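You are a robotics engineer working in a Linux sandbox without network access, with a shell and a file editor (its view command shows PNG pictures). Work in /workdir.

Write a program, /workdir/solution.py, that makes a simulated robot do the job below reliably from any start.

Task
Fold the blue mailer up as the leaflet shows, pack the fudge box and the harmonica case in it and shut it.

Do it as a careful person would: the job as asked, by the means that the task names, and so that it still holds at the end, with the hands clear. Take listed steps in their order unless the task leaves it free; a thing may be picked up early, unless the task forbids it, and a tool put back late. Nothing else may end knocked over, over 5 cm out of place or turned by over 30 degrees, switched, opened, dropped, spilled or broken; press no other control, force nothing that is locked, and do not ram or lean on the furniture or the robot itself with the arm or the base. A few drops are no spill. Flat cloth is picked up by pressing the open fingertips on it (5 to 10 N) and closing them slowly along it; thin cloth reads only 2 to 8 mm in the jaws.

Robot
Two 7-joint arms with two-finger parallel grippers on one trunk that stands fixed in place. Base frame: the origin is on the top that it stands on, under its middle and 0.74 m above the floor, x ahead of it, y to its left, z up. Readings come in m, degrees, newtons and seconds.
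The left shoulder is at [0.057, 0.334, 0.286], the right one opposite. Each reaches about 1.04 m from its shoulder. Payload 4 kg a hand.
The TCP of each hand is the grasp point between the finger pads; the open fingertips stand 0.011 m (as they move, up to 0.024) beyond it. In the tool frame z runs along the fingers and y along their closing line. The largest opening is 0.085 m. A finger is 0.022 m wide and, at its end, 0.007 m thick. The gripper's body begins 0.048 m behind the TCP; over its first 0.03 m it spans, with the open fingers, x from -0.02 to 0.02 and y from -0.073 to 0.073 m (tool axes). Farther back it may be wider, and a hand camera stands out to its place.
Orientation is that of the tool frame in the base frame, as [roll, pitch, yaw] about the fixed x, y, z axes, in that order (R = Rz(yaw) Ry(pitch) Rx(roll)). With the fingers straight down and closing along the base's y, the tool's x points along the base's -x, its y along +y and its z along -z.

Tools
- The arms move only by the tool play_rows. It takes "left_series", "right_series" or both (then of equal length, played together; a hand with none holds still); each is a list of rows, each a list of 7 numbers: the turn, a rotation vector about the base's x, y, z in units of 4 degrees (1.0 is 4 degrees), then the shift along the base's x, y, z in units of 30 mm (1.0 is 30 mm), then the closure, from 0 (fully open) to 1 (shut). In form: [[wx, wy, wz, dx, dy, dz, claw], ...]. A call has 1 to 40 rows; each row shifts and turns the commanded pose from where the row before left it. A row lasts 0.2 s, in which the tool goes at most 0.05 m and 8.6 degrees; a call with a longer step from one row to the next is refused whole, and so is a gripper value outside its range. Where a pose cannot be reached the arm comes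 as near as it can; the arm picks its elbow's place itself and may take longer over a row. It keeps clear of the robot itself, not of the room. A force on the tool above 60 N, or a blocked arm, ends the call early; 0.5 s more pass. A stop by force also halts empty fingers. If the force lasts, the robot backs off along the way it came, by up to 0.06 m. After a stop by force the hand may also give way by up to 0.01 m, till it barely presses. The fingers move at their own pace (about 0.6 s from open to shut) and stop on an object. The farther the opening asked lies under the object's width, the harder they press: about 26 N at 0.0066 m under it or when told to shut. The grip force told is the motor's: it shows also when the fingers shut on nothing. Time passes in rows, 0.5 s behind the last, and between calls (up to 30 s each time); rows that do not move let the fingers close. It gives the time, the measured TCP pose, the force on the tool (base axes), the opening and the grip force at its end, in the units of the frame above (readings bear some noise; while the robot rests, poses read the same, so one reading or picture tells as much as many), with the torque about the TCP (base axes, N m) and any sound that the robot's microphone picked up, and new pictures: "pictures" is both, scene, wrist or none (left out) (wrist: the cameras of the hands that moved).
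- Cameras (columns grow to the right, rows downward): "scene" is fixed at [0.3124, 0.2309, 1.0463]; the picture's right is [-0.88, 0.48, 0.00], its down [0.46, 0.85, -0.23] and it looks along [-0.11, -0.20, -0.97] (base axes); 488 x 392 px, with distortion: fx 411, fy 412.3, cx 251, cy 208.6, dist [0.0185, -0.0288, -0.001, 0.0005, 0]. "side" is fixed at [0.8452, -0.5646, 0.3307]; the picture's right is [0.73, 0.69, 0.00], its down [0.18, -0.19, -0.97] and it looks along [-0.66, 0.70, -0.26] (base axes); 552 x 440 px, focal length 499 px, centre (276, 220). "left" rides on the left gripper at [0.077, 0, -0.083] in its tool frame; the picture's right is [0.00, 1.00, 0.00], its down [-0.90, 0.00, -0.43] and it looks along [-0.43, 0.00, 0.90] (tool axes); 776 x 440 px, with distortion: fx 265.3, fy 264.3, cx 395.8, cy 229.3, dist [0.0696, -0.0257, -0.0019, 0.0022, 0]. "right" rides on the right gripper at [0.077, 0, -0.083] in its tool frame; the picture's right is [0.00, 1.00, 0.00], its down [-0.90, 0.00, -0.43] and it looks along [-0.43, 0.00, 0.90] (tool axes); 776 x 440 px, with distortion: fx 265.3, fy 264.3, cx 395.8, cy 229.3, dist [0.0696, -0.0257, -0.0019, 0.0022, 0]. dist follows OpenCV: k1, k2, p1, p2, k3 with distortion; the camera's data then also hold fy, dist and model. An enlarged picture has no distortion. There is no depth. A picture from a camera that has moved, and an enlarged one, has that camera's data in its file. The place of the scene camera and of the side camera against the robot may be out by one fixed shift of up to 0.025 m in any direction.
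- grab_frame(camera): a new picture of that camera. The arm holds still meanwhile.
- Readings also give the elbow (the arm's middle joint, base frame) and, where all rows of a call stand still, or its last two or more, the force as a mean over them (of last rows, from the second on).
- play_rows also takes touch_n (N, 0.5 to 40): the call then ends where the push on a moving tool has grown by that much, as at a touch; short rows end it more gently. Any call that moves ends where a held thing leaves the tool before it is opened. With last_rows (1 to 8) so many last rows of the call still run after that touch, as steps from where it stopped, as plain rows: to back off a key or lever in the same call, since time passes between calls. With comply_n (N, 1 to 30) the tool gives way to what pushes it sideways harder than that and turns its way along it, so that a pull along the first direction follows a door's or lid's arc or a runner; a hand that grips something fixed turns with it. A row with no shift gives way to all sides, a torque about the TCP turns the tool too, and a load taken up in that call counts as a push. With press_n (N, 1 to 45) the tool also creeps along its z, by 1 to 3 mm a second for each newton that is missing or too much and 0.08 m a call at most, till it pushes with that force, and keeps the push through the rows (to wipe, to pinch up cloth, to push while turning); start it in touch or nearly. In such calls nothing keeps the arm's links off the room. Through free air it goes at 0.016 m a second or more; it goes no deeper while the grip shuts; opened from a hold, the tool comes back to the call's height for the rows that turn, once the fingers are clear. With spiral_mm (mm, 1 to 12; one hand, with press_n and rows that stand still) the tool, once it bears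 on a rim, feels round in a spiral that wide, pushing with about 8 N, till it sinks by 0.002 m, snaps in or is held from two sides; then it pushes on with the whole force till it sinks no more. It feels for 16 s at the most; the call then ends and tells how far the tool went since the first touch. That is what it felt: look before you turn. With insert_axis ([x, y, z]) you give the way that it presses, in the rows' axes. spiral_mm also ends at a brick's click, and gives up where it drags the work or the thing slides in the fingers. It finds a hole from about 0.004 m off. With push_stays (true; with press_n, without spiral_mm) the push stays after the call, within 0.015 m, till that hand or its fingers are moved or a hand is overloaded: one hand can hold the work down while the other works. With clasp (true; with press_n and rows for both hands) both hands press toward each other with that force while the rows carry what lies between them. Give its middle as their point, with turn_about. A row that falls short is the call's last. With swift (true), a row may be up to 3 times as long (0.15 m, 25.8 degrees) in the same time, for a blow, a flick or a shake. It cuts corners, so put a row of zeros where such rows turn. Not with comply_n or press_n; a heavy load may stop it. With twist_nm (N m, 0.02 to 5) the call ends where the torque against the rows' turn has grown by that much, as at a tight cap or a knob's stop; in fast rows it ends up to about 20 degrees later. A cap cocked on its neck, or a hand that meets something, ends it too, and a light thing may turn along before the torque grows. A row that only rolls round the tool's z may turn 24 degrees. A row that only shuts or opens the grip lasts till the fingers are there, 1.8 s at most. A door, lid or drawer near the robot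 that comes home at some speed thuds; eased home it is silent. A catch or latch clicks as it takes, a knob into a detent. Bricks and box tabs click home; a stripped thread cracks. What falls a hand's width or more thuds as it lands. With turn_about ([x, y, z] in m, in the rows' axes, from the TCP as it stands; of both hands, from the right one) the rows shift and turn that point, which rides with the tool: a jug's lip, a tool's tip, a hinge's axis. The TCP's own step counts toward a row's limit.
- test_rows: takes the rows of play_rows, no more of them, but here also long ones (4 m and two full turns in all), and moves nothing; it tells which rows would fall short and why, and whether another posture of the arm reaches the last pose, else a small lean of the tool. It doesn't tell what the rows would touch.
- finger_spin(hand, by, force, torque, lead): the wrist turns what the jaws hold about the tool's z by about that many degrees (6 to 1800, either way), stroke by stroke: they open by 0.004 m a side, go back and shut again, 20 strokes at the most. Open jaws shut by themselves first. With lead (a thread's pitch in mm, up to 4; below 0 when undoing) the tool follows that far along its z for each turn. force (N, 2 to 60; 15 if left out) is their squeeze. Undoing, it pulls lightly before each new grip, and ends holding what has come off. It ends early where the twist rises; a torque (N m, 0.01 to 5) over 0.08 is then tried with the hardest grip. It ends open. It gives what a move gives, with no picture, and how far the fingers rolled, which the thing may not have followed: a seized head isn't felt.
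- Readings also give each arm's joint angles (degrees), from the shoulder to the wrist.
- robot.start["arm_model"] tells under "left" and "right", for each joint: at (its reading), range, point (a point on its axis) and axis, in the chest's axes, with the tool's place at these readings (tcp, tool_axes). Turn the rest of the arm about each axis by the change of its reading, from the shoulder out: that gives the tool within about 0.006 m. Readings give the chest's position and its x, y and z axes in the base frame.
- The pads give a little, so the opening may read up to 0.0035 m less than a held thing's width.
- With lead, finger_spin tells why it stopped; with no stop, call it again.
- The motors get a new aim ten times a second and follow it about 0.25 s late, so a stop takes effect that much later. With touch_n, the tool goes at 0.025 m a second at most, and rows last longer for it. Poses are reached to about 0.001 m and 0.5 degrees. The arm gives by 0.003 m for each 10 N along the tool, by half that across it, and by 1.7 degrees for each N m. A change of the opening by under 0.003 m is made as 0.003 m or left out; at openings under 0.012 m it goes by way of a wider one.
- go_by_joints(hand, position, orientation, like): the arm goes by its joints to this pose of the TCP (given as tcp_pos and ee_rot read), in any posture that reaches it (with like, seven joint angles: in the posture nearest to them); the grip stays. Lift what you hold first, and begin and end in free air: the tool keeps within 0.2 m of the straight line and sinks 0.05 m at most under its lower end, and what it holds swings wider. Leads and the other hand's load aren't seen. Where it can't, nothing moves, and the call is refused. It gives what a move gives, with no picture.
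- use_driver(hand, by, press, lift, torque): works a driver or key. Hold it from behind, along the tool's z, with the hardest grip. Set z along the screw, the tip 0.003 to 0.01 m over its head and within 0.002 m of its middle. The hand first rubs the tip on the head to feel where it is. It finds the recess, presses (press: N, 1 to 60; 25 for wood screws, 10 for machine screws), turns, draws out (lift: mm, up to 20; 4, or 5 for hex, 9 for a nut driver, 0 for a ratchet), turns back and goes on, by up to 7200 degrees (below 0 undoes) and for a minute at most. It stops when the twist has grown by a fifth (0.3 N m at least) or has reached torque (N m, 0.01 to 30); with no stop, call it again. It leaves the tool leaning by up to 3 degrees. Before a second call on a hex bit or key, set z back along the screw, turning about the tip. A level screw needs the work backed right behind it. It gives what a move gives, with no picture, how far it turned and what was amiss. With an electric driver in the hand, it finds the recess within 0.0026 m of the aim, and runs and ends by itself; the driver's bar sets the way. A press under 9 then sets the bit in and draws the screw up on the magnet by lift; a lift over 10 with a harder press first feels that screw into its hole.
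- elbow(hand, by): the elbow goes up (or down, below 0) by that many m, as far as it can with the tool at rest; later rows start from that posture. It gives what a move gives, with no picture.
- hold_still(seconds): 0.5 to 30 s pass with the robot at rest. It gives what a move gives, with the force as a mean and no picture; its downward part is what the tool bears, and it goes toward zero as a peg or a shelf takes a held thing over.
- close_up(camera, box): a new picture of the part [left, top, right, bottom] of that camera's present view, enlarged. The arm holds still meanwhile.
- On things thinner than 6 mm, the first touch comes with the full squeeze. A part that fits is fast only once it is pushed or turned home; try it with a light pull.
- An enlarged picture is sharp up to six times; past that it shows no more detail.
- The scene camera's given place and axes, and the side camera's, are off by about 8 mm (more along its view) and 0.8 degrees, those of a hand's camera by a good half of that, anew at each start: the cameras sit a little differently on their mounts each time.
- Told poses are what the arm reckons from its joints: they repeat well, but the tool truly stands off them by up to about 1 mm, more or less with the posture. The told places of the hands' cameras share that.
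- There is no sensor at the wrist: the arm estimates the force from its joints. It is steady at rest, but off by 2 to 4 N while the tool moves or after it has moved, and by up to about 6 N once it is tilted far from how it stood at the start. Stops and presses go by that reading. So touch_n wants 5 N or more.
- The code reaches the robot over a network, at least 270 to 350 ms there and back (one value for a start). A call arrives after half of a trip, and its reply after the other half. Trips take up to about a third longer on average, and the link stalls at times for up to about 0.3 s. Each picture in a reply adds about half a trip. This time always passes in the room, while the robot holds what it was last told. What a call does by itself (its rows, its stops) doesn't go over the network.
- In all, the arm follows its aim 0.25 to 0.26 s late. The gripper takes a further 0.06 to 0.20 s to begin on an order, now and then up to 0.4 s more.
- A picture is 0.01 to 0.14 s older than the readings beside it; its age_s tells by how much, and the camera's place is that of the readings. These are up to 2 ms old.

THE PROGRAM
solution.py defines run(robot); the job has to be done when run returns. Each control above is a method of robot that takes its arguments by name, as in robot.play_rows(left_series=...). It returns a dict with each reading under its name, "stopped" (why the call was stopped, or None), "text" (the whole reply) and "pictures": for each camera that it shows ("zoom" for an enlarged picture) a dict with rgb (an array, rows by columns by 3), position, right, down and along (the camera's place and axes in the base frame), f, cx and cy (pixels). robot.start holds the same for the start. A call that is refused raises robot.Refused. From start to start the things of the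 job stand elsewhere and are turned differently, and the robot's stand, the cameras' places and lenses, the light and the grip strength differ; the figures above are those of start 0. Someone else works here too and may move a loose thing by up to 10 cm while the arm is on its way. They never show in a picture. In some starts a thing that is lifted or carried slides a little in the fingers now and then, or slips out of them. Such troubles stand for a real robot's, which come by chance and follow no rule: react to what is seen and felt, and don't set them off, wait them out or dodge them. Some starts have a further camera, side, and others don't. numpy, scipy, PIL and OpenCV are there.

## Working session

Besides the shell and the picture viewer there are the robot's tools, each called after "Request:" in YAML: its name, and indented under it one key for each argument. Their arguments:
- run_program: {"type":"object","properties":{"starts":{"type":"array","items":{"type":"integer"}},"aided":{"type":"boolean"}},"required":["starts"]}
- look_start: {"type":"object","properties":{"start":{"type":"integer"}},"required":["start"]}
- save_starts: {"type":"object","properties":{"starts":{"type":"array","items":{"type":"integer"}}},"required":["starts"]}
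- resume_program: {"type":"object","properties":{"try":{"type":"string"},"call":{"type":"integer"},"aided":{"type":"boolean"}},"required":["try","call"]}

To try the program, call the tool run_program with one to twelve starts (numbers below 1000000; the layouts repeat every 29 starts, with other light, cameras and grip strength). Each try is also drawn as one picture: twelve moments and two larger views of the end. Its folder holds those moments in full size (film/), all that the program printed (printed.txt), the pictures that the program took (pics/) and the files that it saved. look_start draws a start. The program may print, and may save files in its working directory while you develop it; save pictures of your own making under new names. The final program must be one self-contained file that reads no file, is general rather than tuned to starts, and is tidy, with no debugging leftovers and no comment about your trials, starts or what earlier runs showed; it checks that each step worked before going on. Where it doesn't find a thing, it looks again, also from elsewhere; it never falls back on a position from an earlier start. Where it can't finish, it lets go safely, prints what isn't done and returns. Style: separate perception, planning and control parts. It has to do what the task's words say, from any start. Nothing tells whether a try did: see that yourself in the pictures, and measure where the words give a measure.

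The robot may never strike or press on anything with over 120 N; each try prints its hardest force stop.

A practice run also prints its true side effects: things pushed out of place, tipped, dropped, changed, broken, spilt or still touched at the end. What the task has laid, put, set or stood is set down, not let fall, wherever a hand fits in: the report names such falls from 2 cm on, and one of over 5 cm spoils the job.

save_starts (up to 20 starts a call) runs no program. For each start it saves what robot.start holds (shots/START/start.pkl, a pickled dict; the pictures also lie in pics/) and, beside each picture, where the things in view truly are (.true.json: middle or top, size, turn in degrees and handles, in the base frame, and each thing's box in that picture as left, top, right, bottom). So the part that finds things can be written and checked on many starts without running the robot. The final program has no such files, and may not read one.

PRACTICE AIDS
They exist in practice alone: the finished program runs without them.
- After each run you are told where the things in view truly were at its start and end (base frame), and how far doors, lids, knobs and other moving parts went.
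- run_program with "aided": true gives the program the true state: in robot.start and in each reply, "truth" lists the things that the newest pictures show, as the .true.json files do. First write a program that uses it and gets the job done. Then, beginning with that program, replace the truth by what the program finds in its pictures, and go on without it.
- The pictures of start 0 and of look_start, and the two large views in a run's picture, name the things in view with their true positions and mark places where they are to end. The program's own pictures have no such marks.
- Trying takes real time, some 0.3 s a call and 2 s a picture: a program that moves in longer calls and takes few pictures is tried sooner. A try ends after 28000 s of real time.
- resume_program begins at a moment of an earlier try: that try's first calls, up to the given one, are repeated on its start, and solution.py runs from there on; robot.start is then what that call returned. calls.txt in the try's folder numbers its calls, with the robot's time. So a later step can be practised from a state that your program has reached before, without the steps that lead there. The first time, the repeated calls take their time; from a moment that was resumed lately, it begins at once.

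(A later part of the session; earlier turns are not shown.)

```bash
    """Pinches the front wall `up` mm above its foot, while the base is tilted about the back wall's crease."""
    p = (45, 54 - 108 * cos(tilt) - up * sin(lean), 108 * sin(tilt) + up * cos(lean) + 1.5)
    return side.at(p, OUT, forward=lean, opening=opening, **pace)


def pinch_front(side):
    return [front_grip(side, 45, 25, 100), front_grip(side, 45, 25, speed=80), front_grip(side, 20, 25, speed=60),
            front_grip(side, 0, 25, speed=50, pause=0.6), front_grip(side, 0, 8)]


def hold_back_wall(side):
    stance = dict(camera=BACK, forward=-10)
    return Hold([side.at((65, 108, 40), **stance)] + press(side, (65, 108), force=30, high=0.03, **stance),
                [side.at((65, 108, 30), **stance), side.at((85, 108, 150), BACK), side.at((200, 0, 180), IN, forward=15)])


def swing_base(side):
    """The lid lies under the post, so the back wall is creased by swinging the base up against it."""
    up = [front_grip(side, lean=lean, tilt=tilt, speed=80) for tilt, lean in ((10, 5), (20, 0), (30, 0), (45, 0), (60, 0), (75, 0), (86, 0))]
    return up + [front_grip(side, tilt=99, speed=40, pause=4.4)] + [front_grip(side, tilt=tilt, speed=80) for tilt in (85, 70, 55)]


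def free_lid(side):
    """Draws the blank forward till the lid springs up, and lays it back."""
    far = Side(drawn_out(side.place), side.hand)
    return ([front_grip(far, tilt=tilt, speed=100) for tilt in (55, 40, 25, 12)]
            + [front_grip(side, tilt=8, speed=80), front_grip(side, lean=10, speed=50)])


def leave_front(side):
    return [front_grip(side, 0, 30), front_grip(side, 50, 40, speed=60), front_grip(side, 50, 40, 100)]


def bend_back(side):
    """The shut fingers get behind the lid, follow it down to the back wall and bend that far over."""
    def at(angle, radius=None, dz=0, **pace):
        y, z = (226 * cos(angle), 226 * sin(angle) - 22) if radius is None else (radius * cos(angle), radius * sin(angle))
        return side.at((50, 66 + y, z + dz), compass(-45), **pace)

    way = [at(angle, speed=80) for angle in (60, 75, 90)]
    way += [at(angle, radius, speed=80) for angle, radius in ((105, 204), (120, 200), (132, 190), (133, 120), (132, 60))]
    return ([side.at((60, -40, 230), compass(-45), forward=10), at(50, dz=70), at(35, dz=85), at(35, pause=0.6), at(45, speed=80)]
            + way + [at(140, 58, speed=40), at(147, 56, speed=30, pause=4.4)]
            + [pose.shifted(speed=0.1) for pose in way[:1:-1]] + [at(70), at(70, dz=70), side.at((80, -60, 270), compass(-45), forward=10)])


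# ---- ears and side walls
def bend_front_ear(side):
    def at(fold, z=9, radius=39, **pace):
        p = (85 + radius * cos(fold) + 11 * sin(fold), -56 + radius * sin(fold) - 11 * cos(fold), z)
        return side.at(p, compass(90 + max(fold, 10)), (24 if fold < 90 else 16) * cos(fold), 18 * sin(max(fold, 0)), **pace)

    return ([side.at((140, -100, 100), IN, forward=20), at(-60, 85, 55), at(-60, 9, 55), at(-30)]
            + [at(fold, speed=60) for fold in (0, 20, 45, 70, 95, 120, 135)] + [at(148, speed=40, pause=3.8)]
            + [at(fold, speed=80) for fold in (135, 120, 95, 65)] + [at(65, 110, pause=0.4)])


def bend_back_ear(side):
    def at(p, lean, **pace):
        return side.at(p, compass(-45), 0.75 * lean, 0.6 * lean, **pace)

    def ear(fold, lean, z, **pace):
        return at((85 + 39 * cos(fold) + 11 * sin(fold), 59 - 39 * sin(fold) + 11 * cos(fold), z), lean, **pace)

    way = ((0, 42, 28), (20, 40, 28), (45, 35, 28), (70, 30, 31), (95, 22, 31), (115, 20, 28), (130, 18, 17))
    back = ((130, 18, 16), (115, 20, 28), (95, 22, 32), (70, 25, 32))
    return ([at((150, -20, 110), 25), at((165, 40, 60), 38), at((158, 100, 28), 42), at((118, 100, 28), 42, speed=60, pause=0.6)]
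            + [ear(*stop, speed=60) for stop in way] + [ear(148, 15, 10, speed=40, pause=3.8)]
            + [ear(*stop, speed=80) for stop in back] + [at((130, 10, 35), 25), at((140, 0, 100), 15)])


def raise_side_wall(side):
    """Lifts the inner wall by its rim, pinches it and pulls the outer wall upright with it."""
    def at(x, z, opening=55, finger=OUT, forward=10, outward=0, **pace):
        return side.at((x, -3, z), FRONT, forward, outward, opening, finger, **pace)

    def rim(angle, radius, dz=0, **pace):
        return at(158 + radius * cos(angle), radius * sin(angle) + dz, forward=12, outward=5, **pace)

    def held(angle, opening=0, **pace):
        return at(88.2 + 71.5 * cos(angle), 44 + 64 * sin(angle), opening, None, **pace)

    return ([at(200, 120), rim(0, 75, 60), rim(0, 75).at_height(0.008), rim(0, 75, speed=30).at_height(-0.0025),
             rim(0, 58, speed=20).at_height(-0.0025, pause=0.6)]
            + [rim(angle, radius, speed=40) for angle, radius in ((5, 58), (15, 58), (30, 58), (50, 59))]
            + [rim(65, 61, speed=40, pause=1.0), rim(50, 70, speed=80), rim(35, 80), rim(25, 80, -24, pause=0.8)]
            + [rim(angle, 66, -22, speed=50) for angle in (27, 37, 50, 70)]
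            + [at(162, 44, speed=50, pause=0.8), at(162, 44, 14, speed=60), held(0, speed=40, pause=0.8)],
            [held(angle, speed=60) for angle in (15, 30, 45, 60, 75)]
            + [held(89, speed=40, pause=2.8), held(70, speed=80), held(55, speed=80), held(55, 30, pause=0.4), at(140, 130, 30, None, speed=80)])


def roll_side_wall(side):
    """The inner finger sweeps the inner wall over the ears and down; the outer one keeps the outer wall upright."""
    def at(x, z, opening, y=28, forward=36, speed=60, pause=0.0):
        return side.at((x, y, z), forward=forward, opening=opening, finger=IN, speed=speed, pause=pause)

    return [at(180, 135, 30, 0, 15, 200), at(180, 92, 30, 10, speed=200), at(140, 95, 40), at(105, 102, 55), at(80, 99, 65),
            at(62, 84, 65, pause=0.8), at(59, 72, 65), at(58, 58, 65, pause=0.8), at(58, 54, 32, speed=30), at(58, 40, 32, speed=40),
            at(60, 27, 30, speed=40, pause=0.8), astride(side, 22, 16, 20), astride(side, 14, 16, 20)]


def astride(side, z, opening, speed=100, pause=0.0):
    """The fingers on both faces of the rolled wall; between them the links bear on its top."""
    return side.at((84, 28, z), forward=36, opening=opening, speed=speed, pause=pause)


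def leave_side_wall(side):
    return [astride(side, 22, 0, pause=0.6), astride(side, 22, 30, 200, 0.4), side.at((84, 8, 122), forward=36, opening=30)]


# ---- lid
def on_lid(angle, distance, behind=0.0):
    """y and z of a point of the lid, which is upright at 0 degrees and shut at 90."""
    return LID_HINGE + distance * vec(-sin(angle), cos(angle)) + behind * vec(cos(angle), sin(angle))


def on_tuck(angle, fold, distance, behind=0.0):
    return on_lid(angle, LID_DEPTH) + on_lid(angle + fold, distance, behind) - LID_HINGE


def bend_wing(side):
    def at(p, forward, outward, **pace):
        return side.at(p, compass(-45), forward, outward, **pace)

    def wing(fold, lid, forward, outward, **pace):
        p = (77 + 42 * cos(fold) + 11 * sin(fold), *on_lid(lid, 50, 11 * cos(fold) - 42 * sin(fold)))
        return at(p, forward, outward, **pace)

    way = ((0, 0, 28, 25), (20, 8, 28, 25), (45, 8, 28, 23), (70, 4, 28, 20), (95, 0, 30, 18), (120, -4, 32, 16), (145, -8, 32, 15))
    return ([at((165, 0, 130), 28, 22), at((165, 85, 120), 28, 25), at((122, 85, 118), 28, 25, speed=80, pause=0.6)]
            + [wing(*stop, speed=60) for stop in way] + [wing(176, -20, 32, 15, speed=40, pause=3.8)]
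            + [wing(*stop, speed=80) for stop in way[:2:-1]] + [at((140, -30, 130), 28, 15)])


def crease_tuck(side):
    """The path to the pinch on the tuck, and the one that bends it over while the lid leans back."""
    def at(lid, fold, opening=0, distance=25, **pace):
        return side.at((35, *on_tuck(lid, fold, distance)), IN, lid + fold, 15, opening, **pace)

    return ([side.at((120, -10, 260), compass(-120), forward=10, opening=60), at(-8, 0, 60, 90), at(-8, 0, 60, speed=80),
             at(-8, 0, speed=60, pause=0.6)],
            [at(lid, fold, speed=60) for lid, fold in np.linspace((-8, 0), (-42, 108), 9)[1:]] + [at(-42, 108, pause=3.8)]
            + [at(lid, fold, speed=80) for lid, fold in np.linspace((-42, 108), (-24, 62), 4)[1:]]
            + [at(-24, 62, 40, speed=80), at(-24, 62, 40, 90), side.at((170, -40, 240), forward=15, opening=40)])


def close_lid(side):
    """One finger brings the lid down; the other bends the tuck under and leads it in behind the front wall."""
    def one(lid, distance, forward=0, opening=85, dz=0, **pace):
        y, z = on_lid(lid, distance, CARD / 2)
        return side.at((28, y, z + dz), IN, forward, 12, opening, BACK, **pace)

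    def both(lid, fold, distance, down_tuck, speed):
        span = on_lid(lid, distance, CARD / 2) - on_tuck(lid, fold, down_tuck, CARD / 2)
        return one(lid, distance, bearing(span), np.linalg.norm(span), speed=speed)

    return ([side.at((120, -10, 260), compass(-120), opening=85), one(-38, 112, dz=80), one(-38, 112, speed=80, pause=0.6)]
            + [one(lid, distance, speed=80) for lid, distance in ((-20, 95), (0, 92), (15, 90), (30, 88))]
            + [one(42, 86, -8, speed=60), one(52, 84, -10, speed=60), one(52, 84, -10, 55, speed=60, pause=0.8)]
            + [both(52, *stop, 40) for stop in ((68, 80, 40), (85, 72, 40), (100, 65, 39), (110, 62, 38))]
            + [both(52, 110, 62, 38, 40).shifted(pause=0.8)]
            + [both(*stop, 30) for stop in ((57, 109, 62, 34), (63, 107, 63, 28), (71, 103, 66, 21))]
            + [both(71, 103, 66, 21, 30).shifted(pause=0.8), one(73, 68, 10, 65, speed=40), one(78, 78, 5, 75, speed=40),
               one(84, 85, 0, 75, speed=40), one(90, 85, 0, 75, -2, speed=20, pause=3.8), one(90, 85, 0, 75, 15, speed=30),
               one(90, 85, 0, 75, 90), waiting(side)])


def push_back(side, distance):
    """The open fingers push the shut box toward the robot by its front wall."""
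    def at(y, z, **pace):
        return side.at((0, y, z), forward=25, opening=85, **pace)

    return [at(-130, 150), at(-100, 18), at(-78, 18, speed=60), at(distance / MM - 70, 18, speed=30, pause=0.4), at(-100, 18), at(-130, 150)]


# ---- the items
def item_grip(item, place, lean, gap=-6, dz=0, back=0, **pace):
    """Fingers on the item's long sides, `gap` mm wider than it; the wrist leans toward the item's heading."""
    pose = Side(place).at((0, 0, 3 + 11 * sin(lean) + dz if lean else 12 + dz), OUT, outward=lean, opening=item.width + gap, **pace)
    return pose.shifted(-pose.axes[:, 2] * back * MM, pause=pose.pause)


def over_item(item, place, lean):
    return item_grip(item, place, lean, 22, back=110)


def carry(hand, item, place, goal, lean, edge):
    """Low over the table, round the arm's column."""
    def polar(place):
        offset = place[:2] - SHOULDER[hand][:2]
        return vec(np.linalg.norm(offset), bearing(offset), wrap(place[2] - bearing(offset)))

    way = []
    for radius, angle, yaw in np.linspace(polar(place), polar(goal), 9):
        x, y, _ = SHOULDER[hand] + radius * compass(angle)
        way.append(vec(min(x, max(edge - 0.03, place[0], goal[0])), y, angle + yaw))
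    return [item_grip(item, where, lean, dz=15, speed=80) for where in way]


def item_balls(item, place):
    reach = (item.length - item.width) / 2 + 5
    return rod(*on_table(place, [(-reach, 0, 0), (reach, 0, 0)]), (item.width / 2 + 3) * MM)


def box_balls(place):
    """The room that the folded box takes with its lid open."""
    lines = ((60, -25, 35, 45), (60, 25, 35, 45), (50, 50, 110, 45), (50, 85, 160, 45), (45, 80, 200, 45))
    return np.vstack([rod(*on_table(place, [(-x, y, z), (x, y, z)]), radius * MM) for x, y, z, radius in lines])


def is_passable(hand, poses, obstacles):
    for pose in poses:
        balls = pose.balls()
        gap = np.min(cdist(balls[:, :3], obstacles[:, :3]) - balls[:, 3:] - obstacles[:, 3])
        if gap < 0.006 or np.linalg.norm(pose.wrist() - SHOULDER[hand]) < 0.258 or abs(pose.roll(hand)) > 150:
            return False
    return True


def ways_to_shift(hand, start, item, place, goal, edge, obstacles, most=48):
    """The grips (lean, heading) with which the item can be taken to the goal, the most upright first, each with its whole path."""
    for lean, half_turn in itertools.product(range(0, most + 1, 3), (0, 180)):
        here = vec(*place[:2], wrap(place[2] + half_turn))
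        path = [over_item(item, here, lean), item_grip(item, here, lean, 22), *carry(hand, item, here, goal, lean, edge), item_grip(item, goal, lean)]
        if is_passable(hand, path, obstacles) and is_passable(hand, interpolate(hand, start, path[:1]), obstacles):
            yield lean, here, path


def into_box(side, item, place, depth):
    """The paths that bring the item over the box, down into it till the fingertips are at height `depth`, and the hand out again."""
    def at(z, y=0, gap=-6, **pace):
        return side.at((0, y, z), IN, opening=item.width + gap, **pace)

    return ([item_grip(item, place, 0, dz=103, speed=100), side.at((110, -25, 115), compass(-120), opening=item.width - 6, speed=100),
             at(115, -20, speed=100), at(80, -6, speed=80)],
            [at(depth + 8, speed=60), at(depth, speed=30)],
            [at(depth, gap=4, speed=40, pause=0.8), at(80, -6, 4, speed=80), at(120, -30, 4), waiting(side)])
E
cat > src/e_job.py <<'E'


# ================================================================================================ the job
class Job:
    """The steps in the leaflet's order. Each one checks its result and raises Trouble if that is not there."""

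    def __init__(self, robot):
        self.robot = robot
        self.hands = Hands(robot)
        self.eyes = Eyes(robot, self.hands)
        self.place = self.edge = None       # of the mailer; x of the table's front edge
        self.items = {}                     # where each item was last seen
        self.holds = {}                     # for each hand that holds the mailer: its plan and the path to let go
        self.carrier = None                 # the hand that has an item

    def steps(self):
        return [("laying the blank ready", self.lay_ready), ("lifting the front wall", self.open_front),
                ("creasing the back wall", self.crease_back), ("standing the back wall up", self.stand_back),
                ("standing the front wall up", self.stand_front),
                *((f"turning in the {hand} ears", lambda hand=hand: self.turn_ears(hand)) for hand in HANDS),
                *((f"rolling in the {hand} side wall", lambda hand=hand: self.fold_side(hand)) for hand in HANDS),
                *((f"turning in the {hand} lid wing", lambda hand=hand: self.turn_wing(hand)) for hand in HANDS),
                ("creasing the tuck", self.bend_tuck),
                ("packing the fudge box", lambda: self.pack(FUDGE, CARD, 24)),
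                ("packing the harmonica case", lambda: self.pack(HARMONICA, CARD + FUDGE.height, 37)),
                ("shutting the lid", self.shut), ("pushing the box back from the table's edge", self.secure)]

    def run(self):
        steps = self.steps()
        for number, (name, step) in enumerate(steps):
            if not self.attempt(name, step):
                print("Not done: " + ", ".join(name for name, _ in steps[number:]) + ".")
                return

    def attempt(self, name, step, tries=4):
        for _ in range(tries):
            try:
                step()
                return True
            except (Trouble, self.robot.Refused) as trouble:
                print(f"Trouble in {name}: {trouble}")
                self.withdraw()
        return False

    # ---- hands
    def side(self, hand):
        return Side(self.place, hand)

    def hold(self, hand, plan):
        """This hand holds the mailer as `plan` says; then the other one lets go."""
        if hand not in self.holds or self.holds[hand][0] is not plan:
            self.let_go(hand)
            take, leave = plan(self.side(hand))
            self.hands.move_one(hand, take)
            self.holds[hand] = plan, leave
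        self.let_go(OTHER[hand])

    def let_go(self, hand):
        if hand in self.holds:
            self.hands.move_one(hand, self.holds.pop(hand)[1])

    def require_card(self, hand, what):
        require(1.8 < self.hands.opening(hand) < 7.5, f"{what} is not between the fingers")

    def withdraw(self):
        """Sets down what is carried, opens both hands and takes them up and away."""
        self.holds.clear()
        for hand in HANDS:
            try:
                aim = self.hands.aim[hand]
                if hand == self.carrier and self.hands.opening(hand) > 20:
                    self.hands.move_one(hand, [aim.at_height(0.002, speed=0.05)], touch_n=10)
                here = self.hands.measured(hand)
                wide = min(here.opening + (0.008 if hand == self.carrier else 0.025), MAX_OPENING)
                self.hands.move_one(hand, [here.shifted(opening=wide, pause=0.6), here.shifted(UP * max(0.02, 0.24 - here.p[2]), opening=wide, speed=0.08)])
                self.hands.move_one(hand, [survey_pose(hand, 0)])
            except (Trouble, self.robot.Refused) as trouble:
                print(f"Trouble in withdrawing the {hand} hand: {trouble}")
        self.carrier = None

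    # ---- looking
    def look(self, hand, pose):
        self.hands.move_one(hand, [pose])
        return self.eyes.view(hand)

    def look_with_both(self, pose_of):
        self.hands.move(*([pose_of(hand)] for hand in HANDS))
        return [self.eyes.view(hand) for hand in HANDS]

    def locate(self, sights, reach=0.015, calibrate=False):
        place, share = fit_place(sights, self.place, reach, calibrate)
        require(share > 0.45, "the mailer is not where it was")
        self.place = place

    def locate_by_flap(self, hand):
        view = self.look(hand, over_flap(self.side(hand)))
        self.locate([(view, flat_edges(FLAP_OUTLINE, [SIGN[hand]]))])
        return view

    def locate_box(self):
        views = self.look_with_both(lambda hand: waiting(self.side(hand)))
        self.locate([(view, box_edges(view, self.place)) for view in views], 0.025)
        return views

    def require_bare(self, view, points, what):
        require(view.blue_share(points) < 0.3, f"{what} has not stayed up")

    def find_blank(self, views, calibrate=False):
        sights = [(view, flat_edges(HALF_BLANK)) for view in views]
        self.place = search_blank(views)
        self.place = fit_place(sights, self.place, 0.02)[0]
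        self.locate(sights, 0.008, calibrate)

    def find_items(self, items, views=()):
        """Looks from one place after another till all these items are seen on the table."""
        looks = [lambda: list(views)] + [lambda number=number: self.look_with_both(lambda hand: survey_pose(hand, number)) for number in (0, 1, 0, 2, 0)]
        for look in looks + [lambda: [self.eyes.view("scene")]]:
            views = look()
            for item in list(items) if views else ():
                found = [find_item(views, item, (0.2, y), 0.29) for y in (0.29, -0.29)]
                place = next((place for place in found if place is not None and place[0] < self.edge), None)
                if place is not None:
                    self.items[item] = place
                    items = [other for other in items if other != item]
            if not items:
                return
        raise Trouble(f"the {items[0].name} is not to be seen")

    # ---- making ready
    def take_stock(self):
        for hand in sorted(HANDS, key=lambda hand: SIGN[hand] * self.hands.aim[hand].p[1]):
            self.hands.go_by_joints(hand, survey_pose(hand, 0))
        high, low = (self.look_with_both(lambda hand: survey_pose(hand, number)) for number in (0, 1))
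        self.find_blank(high + low, calibrate=True)
        self.edge = table_edge(low)
        self.find_items(ITEMS, high + low)

    def lay_ready(self):
        """Takes the items out of the way and slides the blank to where both hands can work on it."""
        self.take_stock()
        goal = opening_place(self.edge)
        for _ in range(8):
            room = Room(self.place, self.edge)
            hindering = [item for item in ITEMS if room.gap(item, self.items[item]) < 0.008 or not self.is_handy(item)]
            if hindering:
                self.park(hindering[0], room)
            elif is_near(self.place, goal, 0.008, 4):
                return
            else:
                hand = "right" if self.place[1] > 0 else "left"
                down, away = drag(self.place, goal, self.edge, hand)
                self.hands.move(**{hand: [survey_pose(hand, 0)], OTHER[hand]: [waiting(Side(vec(0.27, 0.08 * SIGN[OTHER[hand]], 90), OTHER[hand]))]})
                self.hands.move_one(hand, down + away)
            views = self.look_with_both(lambda hand: survey_pose(hand, 0))
            self.find_blank(views)
        raise Trouble("the blank does not come to its place")

    def hand_for(self, item):
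        return "left" if self.items[item][1] > 0 else "right"

    def obstacles(self, item, box):
        others = [item_balls(other, place) for other, place in self.items.items() if other != item]
        return np.vstack([STAND, *others] + ([] if box is None else [box_balls(box)]))

    def is_handy(self, item):
        """Whether the item can be fetched from where it lies once the box stands."""
        side = Side(work_place(self.edge), self.hand_for(item))
        ways = ways_to_shift(side.hand, waiting(side), item, self.items[item], staging_place(side), self.edge, self.obstacles(item, side.place))
        return next(ways, None) is not None

    def park(self, item, room):
        goal = next((place for place in parking_places(self.hand_for(item), self.edge) if room.gap(item, place) > 0.015), None)
        require(goal is not None, f"there is no room for the {item.name}")
        self.hands.move(*([survey_pose(hand, 0)] for hand in HANDS))
        self.shift(item, goal, None)

    # ---- the items
    def sight_item(self, hand, item, place, lean):
        """A close look from right over the item. Returns its place, with the heading kept."""
        view = self.look(hand, over_item(item, place, lean))
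        seen = find_item([view], item, place[:2], 0.11)
        if seen is None:
            self.hands.move_one(hand, [survey_pose(hand, 0)])
            self.find_items([item])
            raise Trouble(f"the {item.name} is not where it was")
        self.items[item] = vec(*seen[:2], place[2] + wrap(2 * (seen[2] - place[2])) / 2)
        return self.items[item]

    def grip_item(self, hand, item, place, lean):
        self.hands.move_one(hand, [over_item(item, place, lean), item_grip(item, place, lean, 22, back=28)])
        require(not self.hands.move_one(hand, [item_grip(item, place, lean, 22, speed=25)], touch_n=12), f"the fingers met the {item.name}")
        self.carrier = hand
        self.hands.move_one(hand, [item_grip(item, place, lean, speed=60, pause=0.6)])
        require(abs(self.hands.opening(hand) - item.width) < 4, f"the {item.name} is not between the fingers")

    def shift(self, item, goal, box):
        """Sets the item down at another place on the table."""
        hand = self.hand_for(item)
        for _ in range(3):
            ways = ways_to_shift(hand, self.hands.aim[hand], item, self.items[item], goal, self.edge, self.obstacles(item, box))
            lean, planned = next(((lean, place) for lean, place, path in ways if self.hands.can_play(hand, path)), (None, None))
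            require(lean is not None, f"the {item.name} cannot be reached")
            place = self.sight_item(hand, item, planned, lean)
            if is_near(place, planned, 0.006, 4):
                break
        self.grip_item(hand, item, place, lean)
        self.hands.move_one(hand, carry(hand, item, place, goal, lean, self.edge), carrying=True)
        self.hands.move_one(hand, [item_grip(item, goal, lean, speed=25)], carrying=True, touch_n=10)
        here = self.hands.aim[hand]
        self.hands.move_one(hand, [here.shifted(opening=(item.width + 22) * MM, speed=0.06, pause=0.4), over_item(item, goal, lean)])
        self.items[item], self.carrier = goal, None

    def pack(self, item, level, depth):
        """Lays the item on what is `level` mm high in the box."""
        for hand in HANDS:
            self.let_go(hand)
        self.locate_box()
        hand = self.hand_for(item)
        side = self.side(hand)
        self.hands.move_one(OTHER[hand], [Side(self.place, OTHER[hand]).at((260, -70, 220), forward=10, opening=85)])
        if not is_near(self.items[item], staging_place(side), 0.015, 10):
            self.shift(item, staging_place(side), self.place)
        place = self.sight_item(hand, item, self.items[item], 0)
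        self.grip_item(hand, item, place, 0)
        over, down, away = into_box(side, item, place, depth)
        self.hands.move_one(hand, over + down, carrying=True)
        self.hands.move_one(hand, away)
        self.carrier = None
        require(self.is_packed(item, level), f"the {item.name} is not in the box")
        del self.items[item]

    def is_packed(self, item, level):
        side = self.side("right")
        view = self.look("right", side.at((0, -10, 230), opening=85, forward=-8))
        self.hands.move_one("right", [waiting(side)])
        return find_item([view], item, self.place[:2], 0.03, level) is not None

    # ---- folding
    def open_front(self):
        self.hands.move(*([before_flap(self.side(hand))] for hand in HANDS))
        self.hold("right", hold_base)
        self.locate([(self.eyes.view("left"), flat_edges(HALF_BLANK))])
        side = self.side("left")
        self.hands.move(left=lift_front(side) + bend_front(side, 130, 0.8))
        self.require_bare(self.look("left", before_flap(side)), side.patch((30, 80), (-114, -102)), "the front wall")

    def crease_back(self):
        self.hold("right", hold_base)
        self.hands.move(left=pinch_front(self.side("left")))
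        self.require_card("left", "the front wall")
        del self.holds["right"]
        self.hands.move(right=[self.hands.aim["right"].shifted(0.03 * UP)])
        self.place = work_place(self.edge)
        side = self.side("left")
        take, leave = hold_back_wall(self.side("right"))
        self.hands.move(left=[front_grip(side, lean=8, speed=60)], right=take[:1])
        self.hands.move(right=take[1:])
        self.hands.move(left=swing_base(side))
        self.hands.move(right=leave)
        self.hands.move(left=free_lid(side))
        self.hold("right", hold_flap)
        self.hands.move(left=leave_front(side))
        self.require_bare(self.locate_by_flap("left"), side.patch((112, 128), (170, 192)), "the lid")

    def stand_back(self):
        self.hold("right", hold_flap)
        side = self.side("left")
        self.hands.move(left=bend_back(side))
        self.require_bare(self.locate_by_flap("left"), side.patch((88, 110), (92, 98)), "the back wall")

    def stand_front(self):
        self.hold("right", hold_between_ears)
        side = self.side("left")
        self.hands.move(left=[side.at((120, -140, 150), forward=20)] + bend_front(side, 149, 4.4))
        self.require_bare(self.locate_by_flap("left"), side.patch((88, 110), (-101, -95)), "the front wall")

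    def turn_ears(self, hand):
        self.hold(OTHER[hand], hold_between_ears if hand == "left" else hold_flap_root)
        self.locate_by_flap(hand)
        side = self.side(hand)
        self.hands.move_one(hand, [waiting(side)] + bend_front_ear(side) + bend_back_ear(side))
        view = self.locate_by_flap(hand)
        for name, ys in (("front", (-74, -64)), ("back", (64, 74))):
            self.require_bare(view, side.patch((98, 114), ys), f"the {name} ear")

    def fold_side(self, hand):
        if hand == "left":
            self.hold("right", hold_ears)
            self.require_card("right", "an ear")
        elif "left" not in self.holds:
            self.hold("left", hold_side_wall)
        self.let_go(hand)
        self.locate_by_flap(hand)
        side = self.side(hand)
        to_pinch, upright = raise_side_wall(side)
        self.hands.move_one(hand, to_pinch)
        self.require_card(hand, "the inner wall")
        self.hands.move_one(hand, upright + roll_side_wall(side))
        self.seat(side)

    def seat(self, side):
        """Squeezes the rolled wall and bears down on it in turns, till both tabs click into their slots."""
        hand, z, clicks = side.hand, 14, self.hands.sounds.count("click")
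        self.hands.move_one(hand, [astride(side, z, 0, pause=0.8)])
        clicks += self.hands.sounds.count("click")
        for push, opening in itertools.product((40, 45, 50), (13, 9, 0)):
            if clicks < 2:
                z -= np.clip((push - self.hands.force(hand)[2]) / 3, 0, 8) if z > -8 else 0
            if clicks < 2 or opening == 0:
                self.hands.move_one(hand, [astride(side, z, opening, pause=0.8)])
                clicks += self.hands.sounds.count("click")
            if clicks >= 2 and opening == 0:
                self.hands.move_one(hand, [astride(side, z + 3, 0, 20)])
                self.holds[hand] = None, leave_side_wall(side)
                return
        raise Trouble("the tabs have not clicked")

    def turn_wing(self, hand):
        if hand == "left":
            for each in HANDS:
                self.let_go(each)
            self.locate_box()
        self.hold(OTHER[hand], hold_side_wall)
        side = self.side(hand)
        self.hands.move_one(hand, bend_wing(side))
        self.require_bare(self.look(hand, over_flap(side)), side.patch((108, 124), (66, 74), 125), "the wing")
        self.hands.move_one(hand, [waiting(side)])

    def bend_tuck(self):
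        self.hold("left", hold_side_wall)
        to_pinch, over = crease_tuck(self.side("right"))
        self.hands.move(right=to_pinch)
        self.require_card("right", "the tuck")
        self.hands.move(right=over)

    def shut(self):
        self.locate_box()
        self.hold("left", hold_rim)
        self.hands.move(right=close_lid(self.side("right")))
        self.let_go("left")
        self.robot.hold_still(seconds=3)
        require(max(stray_blue(view, self.place) for view in self.locate_box()) < 0.03, "the lid has not stayed shut")

    def secure(self):
        overhang = on_table(self.place, (0, BOX[0, 1], 0))[0] - self.edge
        if overhang > 0:
            self.hands.move(left=[Side(self.place).at((260, -70, 220), forward=10, opening=85)],
                            right=push_back(self.side("right"), overhang + 0.01))
            self.place = self.place - vec(overhang + 0.01, 0, 0)
            self.locate_box()


def run(robot):
    Job(robot).run()
E
cat src/[a-e]*.py > /tmp/s.py && python3 -m py_compile /tmp/s.py && wc /tmp/s.py; python3 -m pyflakes /tmp/s.py 2>&1 | head
```

```text
 1291  7735 64616 /tmp/s.py
python3.13: No module named pyflakes
```

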